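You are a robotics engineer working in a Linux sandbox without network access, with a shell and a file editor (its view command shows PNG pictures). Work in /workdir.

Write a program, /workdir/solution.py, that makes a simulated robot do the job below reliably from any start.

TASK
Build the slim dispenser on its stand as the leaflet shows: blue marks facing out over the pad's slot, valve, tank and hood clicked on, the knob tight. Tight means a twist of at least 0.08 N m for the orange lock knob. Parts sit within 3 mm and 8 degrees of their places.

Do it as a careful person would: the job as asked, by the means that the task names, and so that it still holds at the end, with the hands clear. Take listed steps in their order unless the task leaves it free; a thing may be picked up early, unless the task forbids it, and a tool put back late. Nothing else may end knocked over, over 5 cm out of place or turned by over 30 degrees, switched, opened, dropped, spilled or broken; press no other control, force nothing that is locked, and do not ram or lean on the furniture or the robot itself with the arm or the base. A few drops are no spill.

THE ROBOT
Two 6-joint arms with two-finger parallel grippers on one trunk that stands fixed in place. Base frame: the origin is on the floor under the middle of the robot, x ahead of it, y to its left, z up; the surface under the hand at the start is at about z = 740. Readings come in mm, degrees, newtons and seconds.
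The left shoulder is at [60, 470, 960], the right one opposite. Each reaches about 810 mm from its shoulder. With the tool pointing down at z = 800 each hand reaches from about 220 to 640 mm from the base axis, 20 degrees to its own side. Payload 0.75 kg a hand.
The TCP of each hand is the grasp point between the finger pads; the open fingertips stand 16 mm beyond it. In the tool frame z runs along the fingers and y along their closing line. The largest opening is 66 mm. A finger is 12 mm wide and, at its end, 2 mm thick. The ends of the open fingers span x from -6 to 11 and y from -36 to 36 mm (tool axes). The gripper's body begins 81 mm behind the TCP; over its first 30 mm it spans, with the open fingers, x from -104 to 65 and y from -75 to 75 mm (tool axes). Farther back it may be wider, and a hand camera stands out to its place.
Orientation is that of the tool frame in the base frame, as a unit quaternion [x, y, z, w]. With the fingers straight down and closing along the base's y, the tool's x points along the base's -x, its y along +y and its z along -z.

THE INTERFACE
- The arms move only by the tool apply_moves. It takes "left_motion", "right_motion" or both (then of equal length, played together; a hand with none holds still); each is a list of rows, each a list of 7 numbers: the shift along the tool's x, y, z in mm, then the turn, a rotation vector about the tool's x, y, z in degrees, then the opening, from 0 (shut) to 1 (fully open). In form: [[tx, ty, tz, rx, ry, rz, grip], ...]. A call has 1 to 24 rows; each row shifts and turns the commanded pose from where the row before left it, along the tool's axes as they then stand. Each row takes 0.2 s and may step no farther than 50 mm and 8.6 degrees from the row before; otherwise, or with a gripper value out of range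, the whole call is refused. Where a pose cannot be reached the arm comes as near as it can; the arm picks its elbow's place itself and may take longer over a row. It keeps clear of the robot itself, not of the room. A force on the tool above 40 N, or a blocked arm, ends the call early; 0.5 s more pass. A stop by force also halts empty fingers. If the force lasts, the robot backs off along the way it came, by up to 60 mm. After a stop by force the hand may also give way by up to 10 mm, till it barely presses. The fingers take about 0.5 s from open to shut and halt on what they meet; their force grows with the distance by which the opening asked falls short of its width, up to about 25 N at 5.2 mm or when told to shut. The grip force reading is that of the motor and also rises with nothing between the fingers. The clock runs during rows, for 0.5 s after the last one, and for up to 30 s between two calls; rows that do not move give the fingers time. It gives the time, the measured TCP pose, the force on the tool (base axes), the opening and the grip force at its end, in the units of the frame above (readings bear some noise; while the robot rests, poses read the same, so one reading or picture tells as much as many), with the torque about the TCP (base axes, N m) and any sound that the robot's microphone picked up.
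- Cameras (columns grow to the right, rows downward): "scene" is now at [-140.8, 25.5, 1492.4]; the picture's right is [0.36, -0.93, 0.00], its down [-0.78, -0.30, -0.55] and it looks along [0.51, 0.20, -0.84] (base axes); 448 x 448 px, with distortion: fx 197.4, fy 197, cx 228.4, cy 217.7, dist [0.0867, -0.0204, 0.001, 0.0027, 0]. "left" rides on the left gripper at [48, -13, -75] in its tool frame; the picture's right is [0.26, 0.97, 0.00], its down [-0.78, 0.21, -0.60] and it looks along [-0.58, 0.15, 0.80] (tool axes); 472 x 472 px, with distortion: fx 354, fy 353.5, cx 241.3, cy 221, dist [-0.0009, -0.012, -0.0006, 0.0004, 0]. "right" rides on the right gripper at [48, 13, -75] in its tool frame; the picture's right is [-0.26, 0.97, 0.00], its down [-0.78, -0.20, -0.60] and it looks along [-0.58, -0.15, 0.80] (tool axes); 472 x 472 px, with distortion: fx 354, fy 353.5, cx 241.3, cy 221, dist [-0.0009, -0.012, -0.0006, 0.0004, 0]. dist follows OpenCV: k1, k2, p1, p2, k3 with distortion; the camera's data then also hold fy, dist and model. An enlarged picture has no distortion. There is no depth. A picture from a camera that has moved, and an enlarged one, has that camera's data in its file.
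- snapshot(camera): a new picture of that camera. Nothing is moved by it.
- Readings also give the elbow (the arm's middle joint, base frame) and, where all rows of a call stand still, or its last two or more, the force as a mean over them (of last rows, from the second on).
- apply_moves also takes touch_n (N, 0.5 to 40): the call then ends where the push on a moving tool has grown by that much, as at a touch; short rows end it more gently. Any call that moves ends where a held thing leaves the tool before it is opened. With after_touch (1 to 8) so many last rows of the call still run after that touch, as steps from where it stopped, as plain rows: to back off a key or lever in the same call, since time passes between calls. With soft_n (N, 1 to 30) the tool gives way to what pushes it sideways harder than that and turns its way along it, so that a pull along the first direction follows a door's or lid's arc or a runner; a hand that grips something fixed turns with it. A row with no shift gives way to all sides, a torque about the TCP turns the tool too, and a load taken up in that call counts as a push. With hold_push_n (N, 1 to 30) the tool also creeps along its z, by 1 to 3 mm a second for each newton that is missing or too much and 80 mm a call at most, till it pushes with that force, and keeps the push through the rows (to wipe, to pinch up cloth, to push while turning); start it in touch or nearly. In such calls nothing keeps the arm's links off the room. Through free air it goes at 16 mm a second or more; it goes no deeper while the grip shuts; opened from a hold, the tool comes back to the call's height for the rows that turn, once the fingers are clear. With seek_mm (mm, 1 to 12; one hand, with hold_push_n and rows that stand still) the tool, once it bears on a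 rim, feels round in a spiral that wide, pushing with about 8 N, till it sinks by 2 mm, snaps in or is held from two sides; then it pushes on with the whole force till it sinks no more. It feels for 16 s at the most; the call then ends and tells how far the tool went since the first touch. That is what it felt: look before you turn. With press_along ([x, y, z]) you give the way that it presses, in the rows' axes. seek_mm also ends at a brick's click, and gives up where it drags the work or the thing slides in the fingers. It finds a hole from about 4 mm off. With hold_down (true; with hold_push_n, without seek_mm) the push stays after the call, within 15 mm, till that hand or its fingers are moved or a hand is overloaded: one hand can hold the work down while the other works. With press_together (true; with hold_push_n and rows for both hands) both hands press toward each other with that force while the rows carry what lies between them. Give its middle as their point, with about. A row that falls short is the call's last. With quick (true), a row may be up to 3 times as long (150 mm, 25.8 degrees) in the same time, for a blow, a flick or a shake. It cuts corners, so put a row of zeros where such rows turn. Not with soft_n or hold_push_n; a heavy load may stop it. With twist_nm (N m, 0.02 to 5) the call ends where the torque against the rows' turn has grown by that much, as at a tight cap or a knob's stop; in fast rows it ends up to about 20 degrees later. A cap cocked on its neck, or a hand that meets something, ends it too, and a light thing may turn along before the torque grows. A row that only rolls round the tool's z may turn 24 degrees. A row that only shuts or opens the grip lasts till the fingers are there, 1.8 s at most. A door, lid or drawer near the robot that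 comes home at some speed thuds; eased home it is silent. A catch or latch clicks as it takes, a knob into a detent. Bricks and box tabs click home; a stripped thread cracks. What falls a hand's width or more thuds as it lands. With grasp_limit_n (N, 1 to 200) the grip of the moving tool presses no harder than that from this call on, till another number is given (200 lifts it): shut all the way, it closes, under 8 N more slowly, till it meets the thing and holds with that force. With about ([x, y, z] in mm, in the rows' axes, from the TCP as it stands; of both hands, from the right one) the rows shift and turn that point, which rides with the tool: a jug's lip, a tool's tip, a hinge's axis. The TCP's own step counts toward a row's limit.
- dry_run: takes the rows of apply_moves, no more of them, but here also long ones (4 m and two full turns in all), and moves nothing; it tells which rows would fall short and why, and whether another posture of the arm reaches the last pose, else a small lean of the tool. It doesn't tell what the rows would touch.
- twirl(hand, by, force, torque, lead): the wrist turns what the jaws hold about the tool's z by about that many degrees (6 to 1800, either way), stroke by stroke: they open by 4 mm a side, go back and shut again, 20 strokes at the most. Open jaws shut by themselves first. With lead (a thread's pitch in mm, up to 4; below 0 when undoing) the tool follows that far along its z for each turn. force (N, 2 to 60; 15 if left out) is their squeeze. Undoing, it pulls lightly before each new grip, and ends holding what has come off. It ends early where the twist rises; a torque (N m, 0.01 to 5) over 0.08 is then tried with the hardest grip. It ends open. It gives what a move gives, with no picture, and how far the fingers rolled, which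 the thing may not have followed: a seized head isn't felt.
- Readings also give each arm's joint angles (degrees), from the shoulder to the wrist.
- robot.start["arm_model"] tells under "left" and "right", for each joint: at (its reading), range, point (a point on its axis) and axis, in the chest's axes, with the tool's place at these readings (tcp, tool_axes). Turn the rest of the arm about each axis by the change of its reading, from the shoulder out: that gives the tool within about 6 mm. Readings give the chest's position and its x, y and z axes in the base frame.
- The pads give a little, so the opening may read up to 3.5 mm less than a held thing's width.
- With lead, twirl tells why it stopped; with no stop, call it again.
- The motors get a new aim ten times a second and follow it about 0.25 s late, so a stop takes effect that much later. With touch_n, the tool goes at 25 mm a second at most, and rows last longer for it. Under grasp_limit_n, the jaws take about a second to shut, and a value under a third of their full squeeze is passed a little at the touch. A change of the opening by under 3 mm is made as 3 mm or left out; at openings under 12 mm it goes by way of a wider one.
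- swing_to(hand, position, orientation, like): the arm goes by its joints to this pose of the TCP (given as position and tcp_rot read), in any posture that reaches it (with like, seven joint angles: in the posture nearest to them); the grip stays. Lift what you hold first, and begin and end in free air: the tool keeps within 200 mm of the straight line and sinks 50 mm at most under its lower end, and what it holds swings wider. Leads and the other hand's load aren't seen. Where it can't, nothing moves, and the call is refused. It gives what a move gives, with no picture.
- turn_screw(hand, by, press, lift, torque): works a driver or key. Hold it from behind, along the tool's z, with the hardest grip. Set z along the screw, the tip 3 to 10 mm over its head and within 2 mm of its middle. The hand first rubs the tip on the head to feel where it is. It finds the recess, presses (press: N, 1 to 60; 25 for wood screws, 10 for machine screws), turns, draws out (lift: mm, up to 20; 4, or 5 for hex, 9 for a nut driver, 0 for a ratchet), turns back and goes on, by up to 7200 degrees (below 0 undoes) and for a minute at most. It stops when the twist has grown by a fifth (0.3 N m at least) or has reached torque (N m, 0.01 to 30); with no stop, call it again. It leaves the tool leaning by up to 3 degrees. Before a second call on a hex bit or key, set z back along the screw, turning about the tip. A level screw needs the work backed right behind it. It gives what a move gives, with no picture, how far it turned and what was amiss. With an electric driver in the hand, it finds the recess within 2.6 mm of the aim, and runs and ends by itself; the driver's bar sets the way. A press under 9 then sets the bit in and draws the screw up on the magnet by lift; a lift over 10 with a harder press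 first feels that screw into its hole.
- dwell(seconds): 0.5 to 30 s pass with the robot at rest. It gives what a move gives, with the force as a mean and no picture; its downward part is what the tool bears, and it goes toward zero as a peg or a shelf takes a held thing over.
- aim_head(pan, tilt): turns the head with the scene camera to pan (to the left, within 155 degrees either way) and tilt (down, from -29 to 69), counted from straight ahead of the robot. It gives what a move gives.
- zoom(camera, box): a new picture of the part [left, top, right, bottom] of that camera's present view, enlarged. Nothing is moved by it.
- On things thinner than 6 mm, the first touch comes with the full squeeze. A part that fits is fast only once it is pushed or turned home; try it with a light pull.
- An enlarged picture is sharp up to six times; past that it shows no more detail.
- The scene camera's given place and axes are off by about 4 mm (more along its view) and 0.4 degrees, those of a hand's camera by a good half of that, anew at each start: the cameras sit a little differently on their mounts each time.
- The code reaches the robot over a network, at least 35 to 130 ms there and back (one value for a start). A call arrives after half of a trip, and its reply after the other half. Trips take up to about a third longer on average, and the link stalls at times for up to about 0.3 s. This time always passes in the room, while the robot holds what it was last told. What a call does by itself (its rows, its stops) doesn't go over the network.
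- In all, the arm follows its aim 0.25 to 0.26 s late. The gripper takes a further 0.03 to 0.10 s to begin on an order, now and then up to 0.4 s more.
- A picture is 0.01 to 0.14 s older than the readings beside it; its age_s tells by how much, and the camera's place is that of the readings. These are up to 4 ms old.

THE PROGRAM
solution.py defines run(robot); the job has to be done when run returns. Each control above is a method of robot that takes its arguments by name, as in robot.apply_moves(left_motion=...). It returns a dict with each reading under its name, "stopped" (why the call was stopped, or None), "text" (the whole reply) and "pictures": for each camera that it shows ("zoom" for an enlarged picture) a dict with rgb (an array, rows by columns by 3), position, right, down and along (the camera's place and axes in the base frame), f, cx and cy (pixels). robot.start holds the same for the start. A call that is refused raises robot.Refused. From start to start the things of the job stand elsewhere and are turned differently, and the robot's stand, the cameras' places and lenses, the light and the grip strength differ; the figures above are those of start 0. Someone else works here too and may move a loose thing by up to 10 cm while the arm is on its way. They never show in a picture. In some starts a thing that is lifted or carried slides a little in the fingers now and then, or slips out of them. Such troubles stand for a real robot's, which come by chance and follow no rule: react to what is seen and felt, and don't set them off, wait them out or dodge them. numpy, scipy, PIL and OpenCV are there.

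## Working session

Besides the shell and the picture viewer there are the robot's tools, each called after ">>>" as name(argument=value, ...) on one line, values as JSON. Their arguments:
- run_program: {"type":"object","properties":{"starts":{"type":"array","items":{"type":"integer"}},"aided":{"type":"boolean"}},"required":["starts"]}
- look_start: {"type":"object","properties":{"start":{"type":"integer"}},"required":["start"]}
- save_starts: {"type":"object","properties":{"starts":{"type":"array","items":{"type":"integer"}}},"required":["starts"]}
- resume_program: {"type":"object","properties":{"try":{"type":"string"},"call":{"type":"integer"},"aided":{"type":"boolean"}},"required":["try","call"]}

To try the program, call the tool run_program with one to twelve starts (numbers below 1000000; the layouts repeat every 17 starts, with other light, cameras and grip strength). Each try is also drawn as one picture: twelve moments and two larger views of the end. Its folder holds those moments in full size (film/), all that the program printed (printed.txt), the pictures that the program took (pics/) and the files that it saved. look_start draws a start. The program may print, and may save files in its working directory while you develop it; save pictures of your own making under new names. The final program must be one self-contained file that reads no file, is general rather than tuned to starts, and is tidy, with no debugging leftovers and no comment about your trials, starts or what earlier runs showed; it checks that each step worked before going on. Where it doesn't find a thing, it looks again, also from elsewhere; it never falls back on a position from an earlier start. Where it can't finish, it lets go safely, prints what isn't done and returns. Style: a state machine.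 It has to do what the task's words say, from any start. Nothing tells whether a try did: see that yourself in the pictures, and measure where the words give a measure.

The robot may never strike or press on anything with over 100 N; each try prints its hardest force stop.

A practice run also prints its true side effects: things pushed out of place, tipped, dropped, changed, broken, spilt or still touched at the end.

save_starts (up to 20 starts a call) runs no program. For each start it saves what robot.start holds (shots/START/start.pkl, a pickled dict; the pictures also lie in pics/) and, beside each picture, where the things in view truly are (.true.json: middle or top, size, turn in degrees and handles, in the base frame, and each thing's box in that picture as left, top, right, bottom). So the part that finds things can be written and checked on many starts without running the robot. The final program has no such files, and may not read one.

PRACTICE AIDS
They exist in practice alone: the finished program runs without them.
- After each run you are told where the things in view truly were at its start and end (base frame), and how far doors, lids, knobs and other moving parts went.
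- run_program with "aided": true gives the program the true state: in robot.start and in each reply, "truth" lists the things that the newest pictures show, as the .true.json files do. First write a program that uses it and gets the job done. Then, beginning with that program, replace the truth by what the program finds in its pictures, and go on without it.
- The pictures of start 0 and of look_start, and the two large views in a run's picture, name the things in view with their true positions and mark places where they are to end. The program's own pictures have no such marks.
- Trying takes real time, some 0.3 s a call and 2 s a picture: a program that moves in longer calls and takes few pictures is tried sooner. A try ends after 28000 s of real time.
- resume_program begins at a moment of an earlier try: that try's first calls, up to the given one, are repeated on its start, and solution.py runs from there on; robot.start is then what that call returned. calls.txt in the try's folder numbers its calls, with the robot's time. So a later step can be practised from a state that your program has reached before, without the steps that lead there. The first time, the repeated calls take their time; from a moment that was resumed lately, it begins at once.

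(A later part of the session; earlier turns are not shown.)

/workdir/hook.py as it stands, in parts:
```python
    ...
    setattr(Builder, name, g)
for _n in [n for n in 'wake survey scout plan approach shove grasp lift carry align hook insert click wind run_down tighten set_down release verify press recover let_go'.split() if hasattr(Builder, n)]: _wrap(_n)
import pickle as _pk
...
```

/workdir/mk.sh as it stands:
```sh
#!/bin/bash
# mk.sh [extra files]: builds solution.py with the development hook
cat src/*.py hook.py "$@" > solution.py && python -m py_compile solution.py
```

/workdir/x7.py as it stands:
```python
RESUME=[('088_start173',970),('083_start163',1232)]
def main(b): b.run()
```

```bash
cd /workdir; sed -i "s/verify press recover let_go'.split()/verify press nudge recover let_go'.split()/" hook.py; grep -c "press nudge" hook.py; ./mk.sh x7.py; sed -n 140,200p hook.py; cat src/k_build.py
```

```text
1
    def __init__(self, robot): self._r = robot
    def __getattr__(self, n):
        v = getattr(self._r, n)
        if n in ('start', 'Refused') or not callable(v): return v
        def f(*a, **k):
            _CALLS[0] += 1; return v(*a, **k)
        return f
def _shared():
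    d = {'K' + n: k for n, k in dict(FIXTURES, **PARTS, neighbour=NEIGHBOUR).items()}
    d.update({'S' + n[1:]: k.shape for n, k in list(d.items())})
    d.update({'C' + n: c for n, c in globals().items() if isinstance(c, type)})
    return d
def _save(b, state):
    ids = {id(v): k for k, v in _shared().items()}
    ids[id(b.world.link.robot)] = 'robot'; ids[id(b.refusal)] = 'refusal'; ids[id(b.link.reading)] = 'reading'
    class P(_pk.Pickler):
        def persistent_id(self, o): return ids.get(id(o))
        def reducer_override(self, o):
            if 'C' + type(o).__name__ in ids.values() and not isinstance(o, (type, BaseException)):
                return object.__new__, (type(o),), {k: v for k, v in o.__dict__.items() if k not in ('solved', 'trouble', 'view')}
            return NotImplemented
    _os.makedirs('ck', exist_ok=True)
    with open(f'ck/{_CALLS[0]:04d}_{state}_{b.todo[0] if b.todo else ""}.pkl', 'wb') as f: P(f).dump(b)
    _pk.dump({k: v for k, v in b.link.reading.items() if k != 'pictures'}, open(f.name.replace('ck/', 'ck/r'), 'wb'))
def load(robot, run, call):
    import glob
    name = sorted(glob.glob(f'/workdir/runs/{run}*/ck/{call:04d}_*'), key=_os.path.getmtime)[-1]
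    d = dict(_shared(), robot=robot, refusal=robot.Refused, reading=None)
    class U(_pk.Unpickler):
        def persistent_load(self, k): return d[k]
    b = U(open(name, 'rb')).load(); b.trouble = None; 'snaps' in b.link.__dict__ and b.link.__dict__.setdefault('catches', b.link.snaps - b.link.pops + b.unheard); b.__dict__.setdefault('unseen', 0); b.__dict__.setdefault('vain', 0); b.__dict__.setdefault('detours', 0); b.__dict__.setdefault('wound', 0.0); b.__dict__.setdefault('rechecks', 0); b.__dict__.setdefault('showings', {}); [h.__dict__.setdefault('landed', np.eye(4)) for h in b.world.hands]; b.move and b.move.__dict__.setdefault('path', ()); [t.__dict__.setdefault(k, 0) for t in b.world.things.values() for k in ('misses',)]; [t.__dict__.setdefault('sure', float(getattr(t, 'marked', 0))) for t in b.world.things.values()]; [(t.__dict__.setdefault('scores', {}), t.__dict__.setdefault('holds', [])) for t in b.world.things.values()]; b.__dict__.setdefault('lowest', 30.0); b.__dict__.setdefault('cant', np.eye(4)); b.link.__dict__.setdefault('gains', dict(scene=1., left=1., right=1.)); _CALLS[0] = call
    b.link.reading = robot.start if 'left_position' in robot.start else robot.dwell(seconds=0.5)
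    for h in b.world.hands: h.arm.solved = (None, None)
    return b, name.split('/')[-1][5:].rsplit('_', 1)[0]
RESUME = None
def run(robot):
    robot = _Counting(robot)
    if RESUME:
        which = RESUME
        if isinstance(RESUME, list):
            import glob
            which = min(RESUME, key=lambda r: abs(_pk.load(open(glob.glob(f'/workdir/runs/{r[0]}*/ck/r{r[1]:04d}_*')[0], 'rb'))['t'] - robot.start['t']))
        b, state = load(robot, *which); _B[0] = b; log('RESUMED', state)
        b.wake = getattr(b, state)
    else:
        b = _B[0] = Builder(robot)
    b.now = ''
    try: main(b)
    except Exception as e: log(_tb.format_exc()); print('EXC', repr(e)[:200])
    print('catches', b.link.catches, 'twists', np.round(b.twists, 2).tolist()[-6:], 'strokes', len(b.heights), len(b.twists))
    if _SB: print('SETBACKS', *_SB, sep=' | ')
    _flush(); _pk.dump(_REC, open('fits.pkl', 'wb'))
def tru(b, keys=('body','hood','knob')):
    t = b.link.reading.get('truth') or []
    t = t.get('things', []) if isinstance(t, dict) else t
    return ' '.join(f"{k}:{th['centre'][0]:.0f},{th['centre'][1]:.0f},{th['centre'][2]:.0f}/{th['yaw']:.0f}/{th['tilt']}" for k in keys for th in t if k in th['name'])


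# --------------------------------------------------------------------------- the job

SUPPORT = dict(nozzle='stand', pump='nozzle', valve='pump', tank='stand', pad='stand', strainer='tank', hood='tank', knob='hood')
RIM = dict(PASSING, tank=9, hood=6)     # how far above its seat a part meets the rim that it goes into or over
INSIDE = dict(                          # and from where on it is caught there, so that pulling it back could undo the stack
    nozzle=15, pump=4.5, valve=4.5, tank=4.5, pad=8, strainer=20, hood=3.3, knob=8)
PROUD = dict(valve=1.5, tank=1.5, hood=1.5, knob=6.2)   # and how far it rests till it is clicked or screwed on
SETTLING = dict(strainer=0, knob=1)     # N; these go down by themselves, and a push would only rock the stack
ASKEW = dict(strainer=25, hood=4)       # degrees at which a part that is inside its rim may still be let go; else 8
CLICKS = ('valve', 'tank', 'hood')
TOPS = dict(                            # the opening and the height at which the fingertips press on a part
    nozzle=(17, 40), pump=(19, 36), valve=(0, 19), tank=(36, 152), pad=(0, 63), strainer=(31, 37), hood=(40, 24))
BASE = np.array(list(product((-48, 33), (-28, 28), (29, 52))))          # the regions that are watched while a part goes on
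TOP = np.array(list(product((-33, 33), (-28, 28), (160, 187))))
CANTS = [                               # ways to hold the hood with one corner down and out
    pose((2.2 * x, 2.2 * y, 0), turn((-4.6 * y, 3.8 * x, 0))) for x, y in product((-1, 1), repeat=2)]
PITCH = 1.0                             # of the knob's thread
TWIST = 0.14                            # N m; what the knob needs, with a margin for the reading
PATIENCE = 10                           # setbacks with one part before giving up


class Builder:
    """The state machine. Each state is a method that returns the next one."""

    def __init__(self, robot):
        self.world, self.refusal = World(robot), robot.Refused
        self.link, self.todo = self.world.link, list(PARTS)
        self.view = self.move = self.hand = self.part = self.shun = self.arc = self.trouble = None
        self.setbacks = self.detours = self.pecks = self.presses = self.unseen = self.vain = self.rechecks = 0
        self.cant = np.eye(4)
        self.lowest, self.wound, self.heights, self.twists, self.drag, self.showings = 0.0, 0.0, [], [], None, {}

    def run(self):
        state = self.wake
        while state:
            try:
                state = state()
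            except (Setback, self.refusal) as trouble:
                self.setbacks, self.trouble = self.setbacks + 1, trouble
                state = self.recover if self.setbacks < PATIENCE + 4 else self.let_go if state != self.let_go else None
        print('Not fitted: %s; %s.' % (', '.join(self.todo), self.trouble) if self.todo else 'The dispenser is built.')

    # ----------------------------------------------------------------------- finding and choosing

    def wake(self):
        for hand in self.world.hands:
            self.world.gauge(hand)
        return self.survey

    def survey(self):
        for hand in self.world.hands:
            self.world.park(hand)
        self.view = self.world.panorama()
        if self.setbacks >= PATIENCE:
            return None
        return self.scout if self.todo and not self.locate() else self.take_stock

    def locate(self):
        """Finds the parts on the list in the head's view. Tells whether that leaves no doubt about the next one."""
        world = self.world
        due = world.things[self.todo[0]]
        world.search(self.view, self.todo, due if due is self.part else None)
        if self.vain > 1:
            due.found, self.vain = False, 0
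        elif due is self.part and (self.setbacks or not due.found) and world.rummage(self.view, due):
            return False
        return due.found

    def take_stock(self):
        """Puts the parts that are no longer on their seats back on the list, going by how well each first showed there.
        A stray part may hide those under it, so it is found before they are judged."""
        for part in [self.world.things[name] for name in reversed(PARTS) if name not in self.todo]:
            seen = self.world.observe(self.view, part)
            if seen is not None:
                first = self.showings.setdefault(part.name, part.scores[self.view.frame])
                part.found = seen or part.scores[self.view.frame] >= 0.6 * first
            if not part.found:
                self.part, self.todo = part, [name for name in PARTS if name in self.todo + [part.name]]
                return self.take_stock if self.locate() else self.scout
        if not self.todo and self.rechecks < 2:
            self.recheck()
        return self.plan if self.todo else None

    def recheck(self):
        """Puts back on the list what the last steps may have upset: the loose pad, and the catches under the knob."""
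        pad, self.rechecks = self.world.things['pad'], self.rechecks + 1
        pad.loosen(spread(0.1, 3.0), pad.pose[:3, 3])
        self.world.observe(self.view, pad)
        self.todo = ['pad'] * int(self.leans(pad) or self.world.astray(pad) > 2) + ['knob'] * (not self.latched())

    def leans(self, part):
        """Whether a part leans toward the front of the stand."""
        return angle(part.pose[:3, 2], self.world.stand.pose[:3, 0]) > 91.5

    def scout(self):
        """Looks for the next part with the hands' cameras: where it was last seen, on its seat and all over the bench."""
        world = self.world
        due = world.things[self.todo[0]]
        last = [due.middle] if due.found else [due.middle * (1, 1, 0) + UP * TABLE] * (due is self.part)
        bench = [(x, y, TABLE) for x, y in ((380, -170), (350, 60), (380, 300), (620, 320), (560, 110), (590, -150))]
        for place in last + [apply(world.seat(due), due.shape.middle)] * world.stand.found + bench:
            hand = world.hands[int(place[1] < 0)]
            T = vantage(world, hand, np.array([place]), ((0, 12), (-20, -8))[self.setbacks % 2], (330, 400))
            if T is None:
                continue
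            hand.arm.set_opening(WIDEST)
            world.travel(hand, T)
            world.scan(hand, due, due is self.part)
            world.park(hand)
            if due.found:
                self.view = world.panorama()
                return self.take_stock
        raise Setback('the %s is nowhere to be seen' % due.name)

    def plan(self):
        """Chooses the next move: of the next part, or else of a later one that is in its way."""
        world = self.world
        part = self.part = world.things[self.todo[0]]
        if self.mounted() and (self.presses < 4 or part.kind in (HOOD, KNOB)):      # pulling these would undo the stack
            return self.nudge if part.kind is PAD else self.wind if part.kind is KNOB and not self.tight() else self.press
        self.shun, self.pecks, self.presses, self.wound, self.heights, self.twists = None, 0, 0, 0.0, [], []
        self.move = Planner(world, part, self.setbacks).first_move()
        for other in sorted(self.near(part, 120), key=lambda thing: np.linalg.norm(thing.middle - part.middle)):
            if self.move is None and other.name in self.todo and Planner(world, part, without=[other]).first_move():
                self.shun = part.middle
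                self.move = Planner(world, other, self.setbacks, shun=self.shun).first_move()
        self.move = self.move or best_shove(world, part, self.setbacks)
        if self.move is None:
            part.found = False
            raise Setback('no hand can take the %s' % part.name)
        self.hand, self.part = self.move.hand, self.move.part
        return self.approach

    def near(self, part, reach):
        return [thing for thing in self.world.known([part]) if thing.name not in SCENERY
                and np.linalg.norm(thing.middle - part.middle) < reach + thing.shape.radius]

    # ----------------------------------------------------------------------- picking up

    def gripping(self):
        """The tool's pose for the planned grip, as the part lies now."""
        return self.part.pose @ self.move.grip.pose

    def confirm(self, others=()):
        """Measures the part with the hand that is about to take it."""
        world, hand, part = self.world, self.hand, self.part
        part.found = bool(world.look(hand.lens, [part, *others], part.corners)
                          or world.orient(hand, [part]) and world.look(hand.lens, [part]))
        self.vain = 0 if part.found else self.vain + 1
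        if not part.found or max(gap(part.pose, self.move.start)) > 15:
            raise Setback('the %s is not where it was' % part.name)

    def approach(self):
        self.hand.arm.set_opening(self.move.grip.opening)
        self.world.travel(self.hand, backed(self.gripping(), STANDOFF))
        self.part.loosen(lying_cover(2.0, 2.0), self.part.middle)
        self.confirm(self.near(self.part, 50))
        return self.shove if len(self.move.path) else self.grasp

    def shove(self):
        """Pushes a part that no hand can take to where one can."""
        hand, part = self.hand, self.part
        hand.arm.set_opening(0)
        hand.glide(backed(self.gripping(), 40))
        if self.world.look(hand.lens, [part]) is False:
            raise Setback('the %s is not where it was' % part.name)
        hand.glide(self.gripping(), 8)
        hand.arm.touching, path = True, part.pose @ self.move.path
        part.found, self.setbacks = False, self.setbacks + 1
        hand.follow([T for a, b in zip(path, path[1:]) for T in line(a, b, 6)] + [path[-2]])
        hand.withdraw()
        return self.survey

    def grasp(self):
        hand, part = self.hand, self.part
        hand.glide(backed(self.gripping(), 35))
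        for back in (14, 3):
            self.confirm()
            hand.steer(backed(self.gripping(), back))
        self.confirm()
        for _ in range(3):
            hand.creep(self.gripping())
            if np.linalg.norm(hand.miss(self.gripping())) < 1.2:
                break
        hand.arm.touching = True
        hand.arm.set_opening(0, grasp_limit_n=200)
        if hand.empty or abs(hand.width - self.move.grip.width + 1.3) > 3:
            raise Setback('the fingers missed the %s' % part.name)
        hand.drift()
        hand.held, hand.held_width, part.holds, self.unseen = part, hand.width, [], 0
        part.hang_on(hand.tool)
        self.inspect()
        return self.lift

    def inspect(self):
        """Measures how the part sits in the fingers."""
        hand, part = self.hand, self.part
        for mm, degrees in ((1.0, 2.0), (4.0, 8.0)):
            part.loosen(spread(mm, degrees), apply(hand.pose, TIP))
            if self.world.look(hand.lens, [part]) is not False:
                self.unseen = 0
                return
        self.unseen += 1
        raise Setback('the %s does not show in the fingers' % part.name)

    def lift(self):
        """Lifts the part till it is clear of everything."""
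        world, hand = self.world, self.hand
< truncated lines 268-363 >
...s PAD)))
        before, seen = part.pose, []
        if part.name in MARKS and part.sure < 1:
            world.look(world.head, [part])
        if part.kind is HOOD:
            world.look(world.head, things, np.r_[site, self.support().corners])
        for hand in (self.hand, world.other(self.hand)):
            if hand.lens.covers(part.corners) and gap(hand.camera.pose, part.pose)[0] < 450:
                seen.append(world.look(hand.lens, things, site))
                if seen[-1] is False:
                    frame, doubt = (self.hand.tool, spread(5.0, 1.0)) if self.hand.held else (part, spread(3.0, 4.0))
                    frame.loosen(doubt, part.middle)
                    seen[-1] = world.look(hand.lens, things, site)
        if gap(before, part.pose)[1] > 90:
            raise Setback('the %s faces the wrong way' % part.name)
        return seen

    def align(self):
        """Brings the part down to just over the rim, in line with it. The hood is held aslant and a little aside."""
        hand, name = self.hand, self.part.name
        rim = RIM[name] + 3 * (name == 'hood')
        if name == 'hood':
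            self.cant = np.eye(4)
            strains = [hand.strain(self.placing(rim) @ self.part.local @ cant @ inv(self.part.local)) for cant in CANTS]
            self.cant = CANTS[np.argsort(strains)[self.pecks % max(np.isfinite(strains).sum(), 1)]]
        for height in sorted({PASSING[name] + 17, rim + 17, rim + 10}, reverse=True):
            if height < self.miss()[2] + 2:
                if False in self.watch() and not self.pecks and self.setbacks < 3:
                    raise Setback('the cameras disagree about the %s' % name)
                hand.steer(self.placing(height), self.foot())
        for _ in range(3):
            self.watch()
            error = twist_between(hand.pose, self.placing())[3:]
            if np.linalg.norm(error) < 1.5 and (name != 'hood' or abs(error[2]) < 0.4):
                break
            hand.glide(self.placing(rim + 8), 6)
        if self.unsupported():
            raise Setback('the %s is not on its seat' % self.support().name)
        hand.creep(self.placing(rim + 4), self.foot())
        self.watch()
        for _ in range(4):
            miss = self.miss(rim)
            if np.hypot(miss[0], miss[1]) < 0.7:
                break
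            hand.creep(self.placing(rim + max(miss[2] - 0.5, 2)), self.foot())
        self.link.catches, self.lowest = min(self.link.catches, self.due_catches() - (name in CLICKS)), RIM[name]
        return self.hook if name == 'hood' else self.insert

    def hook(self):
        """The hood has less play than the arm has error. So its low corner goes down beside the step of the tank and is
        drawn against it, which brings the two in line; then the hood is lowered and levelled."""
        hand, hover = self.hand, RIM['hood'] + 1.5
        hand.arm.touching = True
        for _ in range(3):
            if self.miss(hover)[2] > 0.7:
                hand.creep(self.placing(hover), self.foot())
        self.cant = pose(-1.4 * self.cant[:3, 3]) @ self.cant
        hand.creep(self.placing(min(self.miss()[2], hover)), self.foot())
        hand.descend(self.placing(4), self.foot(), hover + 2)
        self.cant = np.eye(4)
        hand.glide(self.placing(max(self.miss()[2] - 2.5, PROUD['hood'])), 6)
        return self.insert

    def set_down(self):
        self.hand.descend(self.placing(), self.foot())
        return self.release

    def insert(self):
        """Lowers the part onto its seat. Where it lands on the rim instead, it is lifted off for another go."""
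        hand, name = self.hand, self.part.name
        proud = PROUD.get(name, 0)
        enough = INSIDE[name] if name in SETTLING else proud + 2.5
        for _ in range(3):
            hand.descend(self.placing(proud), self.foot(), RIM[name] - proud)
            if not enough < self.miss()[2] < RIM[name] - 1:
                break
        hand.bear((SETTLING.get(name, 4),))
        self.support().loosen(spread(0.3, 0.1), self.support().middle)
        self.inspect()
        self.watch()
        _, height, turned = self.offset()
        sinking, self.lowest = enough < height < self.lowest - 1.5 and turned < 8, height
        if height < INSIDE[name] and turned < ASKEW.get(name, 8) and not sinking:
            return self.click if name in CLICKS else self.release
        hand.bear((0,))
        if sinking:
            return self.insert
        hand.creep(self.placing(max(RIM[name] + 5, height + 4)), self.foot())
        hand.arm.touching = False
        self.pecks += 1
        if self.pecks % self.goes() == 0:
            self.support().loosen(spread(2.0, 0.5), self.support().middle)
            self.part.sure, self.part.scores[hand.camera] = 0.0, 1.0
            raise Setback('the %s does not go in' % name)
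        return self.align

    def click(self):
        self.hand.bear((10, 16, 22), self.latched)
        self.hand.bear((0,))
        return self.release

    def release(self):
        hand, part = self.hand, self.part
        hand.held = None
        part.hang_on(self.world.stand)
        hand.arm.set_opening(hand.held_width + 14)
        hand.withdraw(10 * (part.pose[2, 2] > 0.9))
        if self.move.seats:
            return self.verify
        part.loosen(spread(1.5, 2.0), part.middle)
        self.detours += 1
        if self.detours > 3:
            raise Setback('the %s is no nearer to its seat' % part.name)
        return self.survey

    # ----------------------------------------------------------------------- making fast

    def due_catches(self):
        """How many catches hold once the next part is home."""
        return sum(name not in self.todo[1:] for name in CLICKS)

    def latched(self):
        return self.link.catches >= self.due_catches()

    def reach_top(self, thing, height, opening):
        """Brings the handiest hand near to the top of a part that sits in its place."""
        world, point = self.world, apply(thing.pose, UP * height)
        hand, self.arc = widest_arc(world, thing, point, opening)
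        self.hand = hand
        world.park(world.other(hand))
        hand.arm.set_opening(opening)
        world.travel(hand, backed(pose(point) @ self.arc[len(self.arc) // 2], 45))
        self.review()

    def review(self):
        """Measures the part anew where it sits."""
        for thing, doubt in ((self.support(), spread(0.5, 0.2)), (self.part, spread(1.5, 1.5))):
            if thing is not self.world.stand:
                thing.loosen(doubt, thing.middle)
        self.part.found = any(self.watch()) and self.offset()[1] > -4
        if not self.part.found or not self.mounted():
            self.part.loosen(spread(3.0, 3.0), self.part.middle)
            raise Setback('the %s is not on its seat' % self.part.name)

    def press(self):
        """Presses the part home with the fingertips, and all that lies under it. The catches do not take under a
        push on the knob, so the fingertips go on the hood to both sides of it. A loose part is also set upright."""
        thing = self.support() if self.part.kind is KNOB else self.part
        opening, height = TOPS[thing.name]
        self.presses += 1
        self.reach_top(thing, height, opening)
        hand, T = self.hand, self.arc[len(self.arc) // 2]
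        edge = TIP + (5 * (T[2, 0] < -0.1), 0, 0)

        def touching(above):
            return pose(apply(thing.pose, UP * height) + UP * above - apply(T, edge)) @ T

        hand.glide(touching(10), 8)
        self.watch()
        hand.creep(touching(4), edge)
        hand.descend(touching(0), edge)
        if thing.name in CLICKS:
            hand.bear((6, 11, 16, 21, 26)[:3 + self.presses], self.latched)
        else:
            hand.bear((3,))
            hand.creep(pose((apply(self.seat(), UP * height) - apply(thing.pose, UP * height)) * (1, 1, 0)) @ hand.pose)
            hand.bear((8,))
        hand.bear((3,))
        hand.withdraw(15)
        return self.verify

    def nudge(self):
        """Sets the pad upright with a light touch on its face, for it may stay leaning out of its slot."""
        self.presses += 1
        self.reach_top(self.part, 63, 0)
        hand, T = self.hand, self.arc[len(self.arc) // 2]
        tips = np.concatenate([finger_ring(0, back) for back in range(20)])
        tips = apply(T, np.r_[tips, tips * (1, -1, 1)]) @ self.seat()[:3, :3]

        def before(mm):
            return pose(apply(self.seat(), (-6.9 - tips[tips[:, 2] < 6, 0].max() - mm, 0, 54))) @ T

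        hand.glide(raised(before(10), 15), 8)
        hand.glide(before(10), 8)
        self.watch()
        hand.arm.touching = True
        for mm in (5, 2, 0, -0.8, 6):
            hand.creep(before(mm))
        hand.withdraw(10)
        return self.verify

    def around(self, i, sunk=0.0):
        """A pose of the arc round the knob. Leaning fingers reach a little past its axis, so as not to slide off."""
        ahead = self.arc[i][:3, 2] * (1, 1, 0)
        return pose(apply(self.part.pose, UP * (4 + 3 * np.linalg.norm(ahead) - sunk)) + 5 * ahead) @ self.arc[i]

    def stroke(self, stops, grip):
        """Turns the knob along the arc with a grip of so many N. Gives the mean of the twists read at the stops after
        the first, or None where the fingers lost hold. Shut beside the knob, they would fling the stack by opening."""
        hand, first, twists = self.hand, stops[0], []
        here = min(range(len(self.arc)), key=lambda i: gap(self.arc[i], hand.pose)[1])
        hand.follow([self.around(i) for i in [*range(here, first, -1), first]])
        self.review()
        for _ in range(2):
            if np.linalg.norm(hand.miss(self.around(first))) > 0.6:
                hand.creep(self.around(first))
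        hand.arm.touching = True
        if grip:
            hand.arm.set_opening(0, grasp_limit_n=grip)
        for start, end in zip(stops, stops[1:]):
            way = [self.around(i, (i - first) / (stops[-1] - first)) for i in range(start + 1, end + 1)]
            if hand.arm.follow([hand.as_read(T) for T in way]):
                if hand.width > HOLDS['knob'][0] - 4:
                    hand.arm.set_opening(42)
                hand.withdraw()
                return None
            twists.append(hand.twist_about(self.part.middle))
        hand.arm.set_opening(42)
        hand.arm.touching = False
        return np.mean(twists)

    def tight(self):
        return sum(twist > TWIST for twist in self.twists) >= 2

    def wind(self):
        """Brings the open fingers round the knob."""
        self.reach_top(self.part, 6, 42)
        self.hand.glide(self.around(len(self.arc) // 2), 8)
        self.drag = None
        return self.run_down

    def run_down(self):
        """Runs the knob down most of its thread, with a grip so light that it hardly rocks the stack. These long
        strokes would squeeze it out of the fingers once it has come to its stop."""
        heights, sweep = self.heights, (len(self.arc) - 1) * 5 / 360 * PITCH
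        nearly = self.wound + sweep > PROUD['knob'] - 0.5 and heights[0] - heights[-1] > 3.5
        stalled = len(heights) > 3 and heights[-4] - 0.3 < heights[-1] < 3
        if nearly or stalled or self.wound > 1.5 * PROUD['knob']:
            return self.tighten
        held = self.stroke((0, len(self.arc) - 1), 1.5) is not None
        heights.append(self.offset()[1])
        self.wound += sweep if held else sweep / 2
        return self.run_down if held else self.wind

    def tighten(self):
        """Turns the knob on in short, firm strokes, which slip when it is tight. The twist on it is what the arm
        reads beyond its own drag, as felt with open fingers."""
        stops = np.unique(np.clip(len(self.arc) // 2 + np.array([-5, 0, 2, 4]), 0, len(self.arc) - 1))
        if self.drag is None:
            self.drag = self.stroke(stops, 0)
            return self.wind if self.drag is None else self.tighten
        if len(self.twists) > 60:
            raise Setback('the knob does not get tight')
        twist = self.stroke(stops, min(10 + 2.5 * sum(twist > TWIST / 3 for twist in self.twists), 24))
        self.twists.append(0.0 if twist is None else twist - self.drag)
        if twist is None:
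            return self.wind
        if not self.tight():
            return self.tighten
        self.hand.withdraw()
        return self.verify

    def verify(self):
        """Goes on to the next part only when this one is seen to be home and heard to be fast."""
        part = self.part
        self.review()
        if part.kind is KNOB and not self.tight():
            return self.wind
        (_, height, turned), fast = self.offset(), self.latched() or part.name not in PROUD
        if self.presses < 5 and part.kind is PAD and height < 2.5 and self.leans(part):
            return self.nudge
        if self.presses < 4 and not (fast and (height < 1.3 and turned < 3.5 or part.kind is KNOB or self.presses > 1)):
            return self.press
        if height > (5 if part.kind is KNOB else 2.5) or not (fast or self.setbacks > 2):
            raise Setback('the %s does not go home' % part.name)
        if part.name in PROUD or self.latched():
            self.link.catches = self.due_catches()
        part.put(self.world.seat(part), spread(0.4, 0.3), self.world.stand)
        self.todo.remove(part.name)
        self.showings.pop(part.name, None)
        self.setbacks = self.detours = self.presses = 0
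        return self.survey

    # ----------------------------------------------------------------------- setbacks

    def recover(self):
        """Carries on with a part that is still in the fingers; else backs the hands off and looks at everything anew."""
        world = self.world
        for hand in world.hands:
            if hand.slipped:
                self.link.call('dwell', seconds=1)
                hand.held_width, hand.held.misses, self.unseen = hand.width, 1, 2
                if hand.empty:
                    hand.held.lose(hand.held.pose)
                    hand.held = None
            if hand.held:
                world.park(world.other(hand))
                return self.release if self.move.seats and self.mounted() else self.lift
            if hand.arm.touching or world.room(hand) < 10:
                hand.arm.set_opening(hand.width + 14)
                hand.withdraw()
        return self.survey

    def let_go(self):
        """The last resort: lowers a part that is still in the fingers till it bears on something, and lets go."""
        for hand in self.world.hands:
            part, hand.held = hand.held, None
            if part:
                hand.descend(raised(hand.pose, TABLE - apply(part.pose, part.shape.points)[:, 2].min()), TIP)
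            if hand.arm.touching:
                hand.arm.set_opening(hand.width + 14)
                hand.withdraw()
        return None


def run(robot):
    Builder(robot).run()
```

```bash
cd /workdir; ./mk.sh; tail -5 solution.py
```

```text
    _flush(); _pk.dump(_REC, open('fits.pkl', 'wb'))
def tru(b, keys=('body','hood','knob')):
    t = b.link.reading.get('truth') or []
    t = t.get('things', []) if isinstance(t, dict) else t
    return ' '.join(f"{k}:{th['centre'][0]:.0f},{th['centre'][1]:.0f},{th['centre'][2]:.0f}/{th['yaw']:.0f}/{th['tilt']}" for k in keys for th in t if k in th['name'])
```

>>> run_program(starts=[192,193,194,195,196,197,198,199,200,201,202,203], aided=true)

```text
start 192: the program ran to its end; ended at 1087 s after 826 calls; force stops 0; side effects: none; picture: runs/091_start192/film.png
truly, at the start (base frame, mm): white nozzle middle [510.0, -242.0, 760.0], turned 144.0 degrees; blue pump middle [425.0, -200.0, 784.0], turned -90.0 degrees; grey push pad middle [535.0, -155.0, 775.0], turned -90.0 degrees; yellow strainer middle [701.0, 288.0, 758.0], turned 122.0 degrees; red valve middle [425.0, -250.0, 776.0], turned -90.0 degrees; dispenser tank body middle [387.0, 56.0, 768.0], turned -179.0 degrees; tank hood middle [405.0, 367.0, 757.0], turned 54.0 degrees; orange lock knob middle [513.0, 100.0, 747.0], turned 19.0 degrees; dispenser leaflet middle [700.0, 9.0, 873.0], turned -95.0 degrees
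truly, at the end (base frame, mm): grey push pad middle [479.0, -10.0, 807.0], turned -90.0 degrees; yellow strainer middle [520.0, -10.0, 919.0], turned 108.0 degrees; dispenser tank body middle [520.0, -10.0, 852.0], turned -91.0 degrees; tank hood middle [520.0, -10.0, 935.0], turned -91.0 degrees; orange lock knob middle [520.0, -10.0, 950.0], turned 58.0 degrees; chrome push cap middle [540.0, 640.0, 861.0], turned -90.0 degrees; blue cartridge middle [500.0, 470.0, 772.0], turned -90.0 degrees
truly, parts that move: light switch rocker turns from -7 (shut) to 7 (open) degrees: 7 at the start, 7 to 7 on the way, 7 at the end
The dispenser is built.
catches 3 twists [0.0, 0.03, 0.12, 0.14, 0.17, 0.18] strokes 20 9
SETBACKS | carry:the tank faces the wrong way

start 193: the program ran to its end; ended at 1153 s after 578 calls; force stops 0; side effects: none; picture: runs/091_start193/film.png
truly, at the start (base frame, mm): white nozzle middle [253.0, 210.0, 760.0], turned -94.0 degrees; blue pump middle [325.0, -100.0, 784.0], turned -90.0 degrees; grey push pad middle [435.0, -55.0, 775.0], turned -90.0 degrees; yellow strainer middle [500.0, 16.0, 758.0], turned 102.0 degrees; red valve middle [325.0, -150.0, 776.0], turned -90.0 degrees; dispenser tank body middle [282.0, 368.0, 768.0], turned 73.0 degrees; tank hood middle [336.0, 216.0, 757.0], turned -122.0 degrees; orange lock knob middle [321.0, 37.0, 747.0], turned -151.0 degrees; dispenser leaflet middle [639.0, 90.0, 873.0], turned -90.0 degrees
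truly, at the end (base frame, mm): grey push pad middle [435.0, -55.0, 775.0], turned -90.0 degrees; yellow strainer middle [500.0, 16.0, 758.0], turned 102.0 degrees; dispenser tank body middle [452.0, 90.0, 856.0], turned -86.0 degrees; tank hood middle [345.0, 236.0, 757.0], turned -116.0 degrees; orange lock knob middle [324.0, 34.0, 747.0], turned -151.0 degrees; blue cartridge middle [400.0, 570.0, 772.0], turned -90.0 degrees; chrome push cap middle [440.0, 740.0, 861.0], turned -90.0 degrees
truly, parts that move: light switch rocker turns from -7 (shut) to 7 (open) degrees: 7 at the start, 7 to 7 on the way, 7 at the end
Not fitted: valve, tank, pad, strainer, hood, knob; the valve is nowhere to be seen.
catches 1 twists [] strokes 0 0
SETBACKS | carry:the tank slipped | carry:the tank does not show in the fingers | lift:the tank does not show in the fingers | carry:the tank slipped | carry:the tank slipped | carry:the tank slipped | lift:the tank slipped | verify:the tank is not on its seat | scout:the valve is nowhere to be seen | scout:the valve is nowhere to be seen

start 194: the program ran to its end; ended at 1088 s after 784 calls; force stops 0; side effects: none; picture: runs/091_start194/film.png
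truly, at the start (base frame, mm): white nozzle middle [455.0, -85.0, 760.0], turned 122.0 degrees; blue pump middle [375.0, -50.0, 784.0], turned -90.0 degrees; grey push pad middle [485.0, -5.0, 775.0], turned -90.0 degrees; yellow strainer middle [508.0, 449.0, 758.0], turned -174.0 degrees; red valve middle [375.0, -100.0, 776.0], turned -90.0 degrees; dispenser tank body middle [367.0, 116.0, 768.0], turned -81.0 degrees; tank hood middle [349.0, 324.0, 757.0], turned -92.0 degrees; orange lock knob middle [290.0, 260.0, 747.0], turned -54.0 degrees; dispenser leaflet middle [657.0, 170.0, 873.0], turned -92.0 degrees; blue cartridge middle [450.0, 620.0, 772.0], turned -90.0 degrees
truly, at the end (base frame, mm): grey push pad middle [429.0, 140.0, 807.0], turned -90.0 degrees; dispenser tank body middle [470.0, 140.0, 852.0], turned -90.0 degrees; tank hood middle [470.0, 140.0, 935.0], turned 90.0 degrees; orange lock knob middle [470.0, 140.0, 950.0], turned 38.0 degrees; blue cartridge middle [450.0, 620.0, 772.0], turned -90.0 degrees; chrome push cap middle [490.0, 790.0, 861.0], turned -90.0 degrees
truly, parts that move: light switch rocker turns from -7 (shut) to 7 (open) degrees: 7 at the start, 7 to 7 on the way, 7 at the end
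The dispenser is built.
catches 3 twists [0.04, 0.03, 0.04, 0.07, 0.14, 0.16] strokes 11 8
SETBACKS | carry:the tank slipped | slid pad 0.42>0.85 7mm

start 195: the program ran to its end; ended at 1107 s after 762 calls; force stops 0; side effects: none; picture: runs/091_start195/film.png
truly, at the start (base frame, mm): white nozzle middle [282.0, -152.0, 760.0], turned -146.0 degrees; blue pump middle [325.0, -100.0, 784.0], turned -90.0 degrees; grey push pad middle [435.0, -55.0, 775.0], turned -90.0 degrees; yellow strainer middle [302.0, 195.0, 758.0], turned 159.0 degrees; red valve middle [325.0, -150.0, 776.0], turned -90.0 degrees; dispenser tank body middle [292.0, 76.0, 768.0], turned -15.0 degrees; tank hood middle [461.0, 192.0, 757.0], turned -180.0 degrees; orange lock knob middle [400.0, 227.0, 747.0], turned -161.0 degrees; dispenser leaflet middle [628.0, 104.0, 873.0], turned -88.0 degrees
truly, at the end (base frame, mm): grey push pad middle [379.0, 90.0, 807.0], turned -90.0 degrees; yellow strainer middle [420.0, 90.0, 919.0], turned 108.0 degrees; dispenser tank body middle [420.0, 90.0, 852.0], turned -91.0 degrees; tank hood middle [420.0, 90.0, 935.0], turned -91.0 degrees; orange lock knob middle [420.0, 90.0, 950.0], turned -179.0 degrees; blue cartridge middle [400.0, 570.0, 772.0], turned -90.0 degrees; chrome push cap middle [440.0, 740.0, 861.0], turned -90.0 degrees
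truly, parts that move: light switch rocker turns from -7 (shut) to 7 (open) degrees: 7 at the start, 7 to 7 on the way, 7 at the end
The dispenser is built.
catches 3 twists [0.02, 0.01, 0.11, 0.09, 0.17, 0.17] strokes 11 8

start 196: the program ran to its end; ended at 1056 s after 730 calls; force stops 0; side effects: none; picture: runs/091_start196/film.png
truly, at the start (base frame, mm): white nozzle middle [439.0, -43.0, 760.0], turned -172.0 degrees; blue pump middle [375.0, -150.0, 784.0], turned -90.0 degrees; grey push pad middle [485.0, -105.0, 775.0], turned -90.0 degrees; yellow strainer middle [313.0, -133.0, 758.0], turned -160.0 degrees; red valve middle [375.0, -200.0, 776.0], turned -90.0 degrees; dispenser tank body middle [320.0, 21.0, 768.0], turned -67.0 degrees; tank hood middle [427.0, 175.0, 757.0], turned 107.0 degrees; orange lock knob middle [347.0, 181.0, 747.0], turned 20.0 degrees; dispenser leaflet middle [654.0, -47.0, 873.0], turned -88.0 degrees
truly, at the end (base frame, mm): white nozzle middle [470.0, 41.0, 782.0], turned 116.0 degrees; grey push pad middle [428.0, 40.0, 807.0], turned -89.0 degrees; dispenser tank body middle [470.0, 40.0, 852.0], turned -91.0 degrees; tank hood middle [470.0, 40.0, 935.0], turned 90.0 degrees; orange lock knob middle [470.0, 40.0, 950.0], turned 128.0 degrees; blue cartridge middle [450.0, 520.0, 772.0], turned -90.0 degrees; chrome push cap middle [490.0, 690.0, 861.0], turned -90.0 degrees
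truly, parts that move: light switch rocker turns from -7 (shut) to 7 (open) degrees: 7 at the start, 7 to 7 on the way, 7 at the end
The dispenser is built.
catches 3 twists [-0.02, 0.02, -0.0, 0.1, 0.15, 0.16] strokes 17 8

start 197: the program ran to its end; ended at 1317 s after 915 calls; force stops 0; side effects: none; picture: runs/091_start197/film.png
truly, at the start (base frame, mm): white nozzle middle [342.0, -18.0, 749.0], turned -72.0 degrees; blue pump middle [325.0, -200.0, 784.0], turned -90.0 degrees; grey push pad middle [435.0, -155.0, 775.0], turned -90.0 degrees; yellow strainer middle [303.0, -2.0, 758.0], turned -166.0 degrees; red valve middle [325.0, -250.0, 776.0], turned -90.0 degrees; dispenser tank body middle [429.0, 86.0, 768.0], turned 3.0 degrees; tank hood middle [327.0, 317.0, 757.0], turned -164.0 degrees; orange lock knob middle [320.0, 105.0, 747.0], turned 150.0 degrees; dispenser leaflet middle [621.0, -13.0, 873.0], turned -90.0 degrees; blue cartridge middle [400.0, 470.0, 772.0], turned -90.0 degrees
truly, at the end (base frame, mm): white nozzle middle [420.0, -11.0, 782.0], turned 114.0 degrees; grey push pad middle [379.0, -10.0, 807.0], turned -90.0 degrees; yellow strainer middle [421.0, -11.0, 919.0], turned 91.0 degrees; dispenser tank body middle [420.0, -10.0, 852.0], turned -91.0 degrees; tank hood middle [420.0, -10.0, 935.0], turned -91.0 degrees; orange lock knob middle [420.0, -10.0, 950.0], turned -146.0 degrees; chrome push cap middle [440.0, 640.0, 861.0], turned -90.0 degrees; blue cartridge middle [400.0, 470.0, 772.0], turned -90.0 degrees; push tap leaflet middle [639.0, 640.0, 873.0], turned -90.0 degrees
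truly, parts that move: light switch rocker turns from -7 (shut) to 7 (open) degrees: 7 at the start, 7 to 7 on the way, 7 at the end
The dispenser is built.
catches 3 twists [0.01, 0.04, 0.12, 0.11, 0.19, 0.17] strokes 15 8
SETBACKS | slid nozzle 0.41>0.55 12mm | slid nozzle 0.56>0.69 4mm | slid tank 0.53>0.66 11mm | set_down:the tank slipped | grasp:the tank is not where it was | carry:the tank faces the wrong way

start 198: the program ran to its end; ended at 1076 s after 798 calls; force stops 0; side effects: none; picture: runs/091_start198/film.png
truly, at the start (base frame, mm): white nozzle middle [545.0, -143.0, 760.0], turned 88.0 degrees; blue pump middle [375.0, -250.0, 784.0], turned -90.0 degrees; grey push pad middle [485.0, -205.0, 775.0], turned -90.0 degrees; yellow strainer middle [405.0, -155.0, 758.0], turned -65.0 degrees; red valve middle [375.0, -300.0, 776.0], turned -90.0 degrees; dispenser tank body middle [341.0, 50.0, 768.0], turned -78.0 degrees; tank hood middle [573.0, 224.0, 757.0], turned 52.0 degrees; orange lock knob middle [477.0, 91.0, 747.0], turned -106.0 degrees; dispenser leaflet middle [689.0, -60.0, 873.0], turned -90.0 degrees; blue cartridge middle [450.0, 420.0, 772.0], turned -90.0 degrees
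truly, at the end (base frame, mm): grey push pad middle [429.0, -60.0, 807.0], turned -90.0 degrees; dispenser tank body middle [470.0, -60.0, 852.0], turned -90.0 degrees; tank hood middle [470.0, -60.0, 935.0], turned 89.0 degrees; orange lock knob middle [470.0, -60.0, 950.0], turned -64.0 degrees; chrome push cap middle [490.0, 590.0, 861.0], turned -90.0 degrees; blue cartridge middle [450.0, 420.0, 772.0], turned -90.0 degrees
truly, parts that move: light switch rocker turns from -7 (shut) to 7 (open) degrees: 7 at the start, 7 to 7 on the way, 7 at the end
The dispenser is built.
catches 3 twists [0.02, 0.12, 0.09, 0.13, 0.16, 0.19] strokes 16 9

start 199: the program ran to its end; ended at 1301 s after 967 calls; force stops 0; side effects: none; picture: runs/091_start199/film.png
truly, at the start (base frame, mm): white nozzle middle [385.0, 29.0, 760.0], turned -54.0 degrees; blue pump middle [375.0, -100.0, 784.0], turned -90.0 degrees; grey push pad middle [485.0, -55.0, 775.0], turned -90.0 degrees; yellow strainer middle [293.0, 82.0, 758.0], turned -106.0 degrees; red valve middle [375.0, -150.0, 776.0], turned -90.0 degrees; dispenser tank body middle [467.0, 187.0, 768.0], turned 12.0 degrees; tank hood middle [325.0, 230.0, 757.0], turned -51.0 degrees; orange lock knob middle [448.0, 282.0, 747.0], turned -150.0 degrees
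truly, at the end (base frame, mm): white nozzle middle [470.0, 90.0, 782.0], turned 53.0 degrees; blue pump middle [470.0, 91.0, 812.0], turned -45.0 degrees; grey push pad middle [429.0, 90.0, 807.0], turned -90.0 degrees; yellow strainer middle [470.0, 91.0, 919.0], turned -151.0 degrees; dispenser tank body middle [470.0, 90.0, 852.0], turned -91.0 degrees; tank hood middle [470.0, 90.0, 935.0], turned -91.0 degrees; orange lock knob middle [470.0, 90.0, 950.0], turned -11.0 degrees; blue cartridge middle [450.0, 570.0, 772.0], turned -90.0 degrees
truly, parts that move: light switch rocker turns from -7 (shut) to 7 (open) degrees: 7 at the start, 7 to 7 on the way, 7 at the end
The dispenser is built.
catches 3 twists [0.09, 0.1, 0.11, 0.14, 0.13, 0.16] strokes 15 10
SETBACKS | slid tank 0.63>0.77 3mm | grasp:the fingers missed the tank | carry:the tank faces the wrong way

start 200: the program ran to its end; ended at 1193 s after 885 calls; force stops 0; side effects: none; picture: runs/091_start200/film.png
truly, at the start (base frame, mm): white nozzle middle [401.0, 98.0, 760.0], turned 37.0 degrees; blue pump middle [375.0, -250.0, 784.0], turned -90.0 degrees; grey push pad middle [485.0, -205.0, 775.0], turned -90.0 degrees; yellow strainer middle [327.0, 112.0, 758.0], turned 143.0 degrees; red valve middle [375.0, -300.0, 776.0], turned -90.0 degrees; dispenser tank body middle [509.0, 171.0, 768.0], turned -54.0 degrees; tank hood middle [324.0, 209.0, 757.0], turned 133.0 degrees; orange lock knob middle [496.0, 45.0, 747.0], turned 81.0 degrees; dispenser leaflet middle [689.0, -60.0, 873.0], turned -90.0 degrees; blue cartridge middle [450.0, 420.0, 772.0], turned -90.0 degrees
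truly, at the end (base frame, mm): white nozzle middle [471.0, -60.0, 782.0], turned -54.0 degrees; grey push pad middle [429.0, -60.0, 807.0], turned -90.0 degrees; yellow strainer middle [469.0, -60.0, 919.0], turned 118.0 degrees; dispenser tank body middle [470.0, -60.0, 852.0], turned -91.0 degrees; tank hood middle [470.0, -60.0, 935.0], turned 89.0 degrees; orange lock knob middle [470.0, -60.0, 950.0], turned 105.0 degrees; chrome push cap middle [490.0, 590.0, 861.0], turned -90.0 degrees; blue cartridge middle [450.0, 420.0, 772.0], turned -90.0 degrees
truly, parts that move: light switch rocker turns from -7 (shut) to 7 (open) degrees: 7 at the start, 7 to 7 on the way, 7 at the end
The dispenser is built.
catches 3 twists [0.03, 0.05, 0.04, 0.13, 0.21, 0.23] strokes 16 6
SETBACKS | grasp:the tank is not where it was

start 201: the program ran to its end; ended at 1164 s after 868 calls; force stops 0; side effects: none; picture: runs/091_start201/film.png
truly, at the start (base frame, mm): white nozzle middle [383.0, 86.0, 760.0], turned -67.0 degrees; blue pump middle [375.0, -150.0, 784.0], turned -90.0 degrees; grey push pad middle [485.0, -105.0, 775.0], turned -90.0 degrees; yellow strainer middle [376.0, 188.0, 758.0], turned 66.0 degrees; red valve middle [375.0, -200.0, 776.0], turned -90.0 degrees; dispenser tank body middle [501.0, 142.0, 768.0], turned 159.0 degrees; tank hood middle [426.0, 355.0, 757.0], turned 118.0 degrees; orange lock knob middle [480.0, 260.0, 747.0], turned 73.0 degrees; dispenser leaflet middle [689.0, 40.0, 873.0], turned -90.0 degrees; blue cartridge middle [450.0, 520.0, 772.0], turned -90.0 degrees
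truly, at the end (base frame, mm): white nozzle middle [471.0, 40.0, 782.0], turned -149.0 degrees; grey push pad middle [429.0, 40.0, 807.0], turned -90.0 degrees; yellow strainer middle [470.0, 40.0, 919.0], turned 10.0 degrees; dispenser tank body middle [470.0, 40.0, 852.0], turned -91.0 degrees; tank hood middle [470.0, 40.0, 935.0], turned 89.0 degrees; orange lock knob middle [470.0, 40.0, 950.0], turned -74.0 degrees; blue cartridge middle [450.0, 520.0, 772.0], turned -90.0 degrees; chrome push cap middle [490.0, 690.0, 861.0], turned -90.0 degrees
truly, parts that move: light switch rocker turns from -7 (shut) to 7 (open) degrees: 7 at the start, 7 to 7 on the way, 7 at the end
The dispenser is built.
catches 3 twists [0.1, 0.13, 0.13, 0.14, 0.14, 0.17] strokes 15 13

start 202: the program ran to its end; ended at 1147 s after 817 calls; force stops 0; side effects: none; picture: runs/091_start202/film.png
truly, at the start (base frame, mm): white nozzle middle [420.0, -96.0, 760.0], turned 105.0 degrees; blue pump middle [375.0, -150.0, 784.0], turned -90.0 degrees; grey push pad middle [485.0, -105.0, 775.0], turned -90.0 degrees; yellow strainer middle [370.0, 196.0, 758.0], turned -91.0 degrees; red valve middle [375.0, -200.0, 776.0], turned -90.0 degrees; dispenser tank body middle [332.0, 41.0, 768.0], turned 60.0 degrees; tank hood middle [663.0, 275.0, 757.0], turned 18.0 degrees; orange lock knob middle [453.0, 245.0, 747.0], turned -69.0 degrees; dispenser leaflet middle [668.0, -1.0, 873.0], turned -86.0 degrees
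truly, at the end (base frame, mm): grey push pad middle [429.0, 40.0, 807.0], turned -89.0 degrees; yellow strainer middle [470.0, 41.0, 919.0], turned 179.0 degrees; dispenser tank body middle [470.0, 40.0, 852.0], turned -91.0 degrees; tank hood middle [470.0, 40.0, 935.0], turned 89.0 degrees; orange lock knob middle [470.0, 40.0, 950.0], turned -177.0 degrees; blue cartridge middle [450.0, 520.0, 772.0], turned -90.0 degrees; chrome push cap middle [490.0, 690.0, 861.0], turned -90.0 degrees
truly, parts that move: light switch rocker turns from -7 (shut) to 7 (open) degrees: 7 at the start, 7 to 7 on the way, 7 at the end
The dispenser is built.
catches 3 twists [0.08, 0.09, 0.13, 0.11, 0.16, 0.18] strokes 15 11
SETBACKS | slid pad 0.61>0.72 2mm

start 203: the program ran to its end; ended at 1022 s after 761 calls; force stops 0; side effects: none; picture: runs/091_start203/film.png
truly, at the start (base frame, mm): white nozzle middle [315.0, -231.0, 760.0], turned -178.0 degrees; blue pump middle [375.0, -150.0, 784.0], turned -90.0 degrees; grey push pad middle [485.0, -105.0, 775.0], turned -90.0 degrees; yellow strainer middle [386.0, 269.0, 758.0], turned 108.0 degrees; red valve middle [375.0, -200.0, 776.0], turned -90.0 degrees; dispenser tank body middle [341.0, 92.0, 768.0], turned -71.0 degrees; tank hood middle [587.0, 337.0, 757.0], turned 4.0 degrees; orange lock knob middle [448.0, 133.0, 747.0], turned 141.0 degrees; dispenser leaflet middle [659.0, 33.0, 873.0], turned -98.0 degrees
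truly, at the end (base frame, mm): grey push pad middle [429.0, 40.0, 807.0], turned -91.0 degrees; yellow strainer middle [470.0, 40.0, 919.0], turned 47.0 degrees; dispenser tank body middle [470.0, 40.0, 852.0], turned -91.0 degrees; tank hood middle [470.0, 40.0, 935.0], turned 90.0 degrees; orange lock knob middle [470.0, 40.0, 950.0], turned -126.0 degrees; blue cartridge middle [450.0, 520.0, 772.0], turned -90.0 degrees; chrome push cap middle [490.0, 690.0, 861.0], turned -90.0 degrees
truly, parts that move: light switch rocker turns from -7 (shut) to 7 (open) degrees: 7 at the start, 7 to 7 on the way, 7 at the end
The dispenser is built.
catches 3 twists [0.03, 0.0, 0.11, 0.09, 0.17, 0.22] strokes 17 9
```

```bash
cd /workdir; cat st.sh sm.sh; ./st.sh 091_start193 | cut -c1-170 | head -120
```

```text
#!/bin/bash
# st.sh run: the sequence of states in one line
for r in runs/$1*; do echo -n "$r: "; grep "^\(APPROACH\|ALIGN\|SET_DOWN\|SETBACK\|SCOUT\|RECOVER\|Trace\)\|FLIPPED" $r/log.txt | sed 's/ cpu.*//; s/aside.*/aside/; s/APPROACH/A/; s/ALIGN [a-z]*/=>/; s/SET_DOWN [a-z]*/v/; s/left/L/; s/right/R/; s/ seat//' | cut -c1-70 | tr '\n' ';'; echo; done
#!/bin/bash
# sm.sh RUN from-pattern to-pattern: states, sounds and truth between two patterns
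grep "^[A-Z]\|heard\|TRUE" runs/$1*/log.txt | sed 's/ cpu[0-9]*//; s/lag.*heard/heard/' | cut -c1-110 | awk "/$2/{f=1} f{print} f&&/$3/{exit}"
runs/091_start193: A nozzle L 24 25 0.0;=> L 23.9 25 0.0;A pump L 28 25 0.1;=> L 27.9 25 0.0;A valve R 22 35 0.7;=> R 22.0 35 0.7;A tank L 59 20 9.6 aside;SETBACK the tan
```

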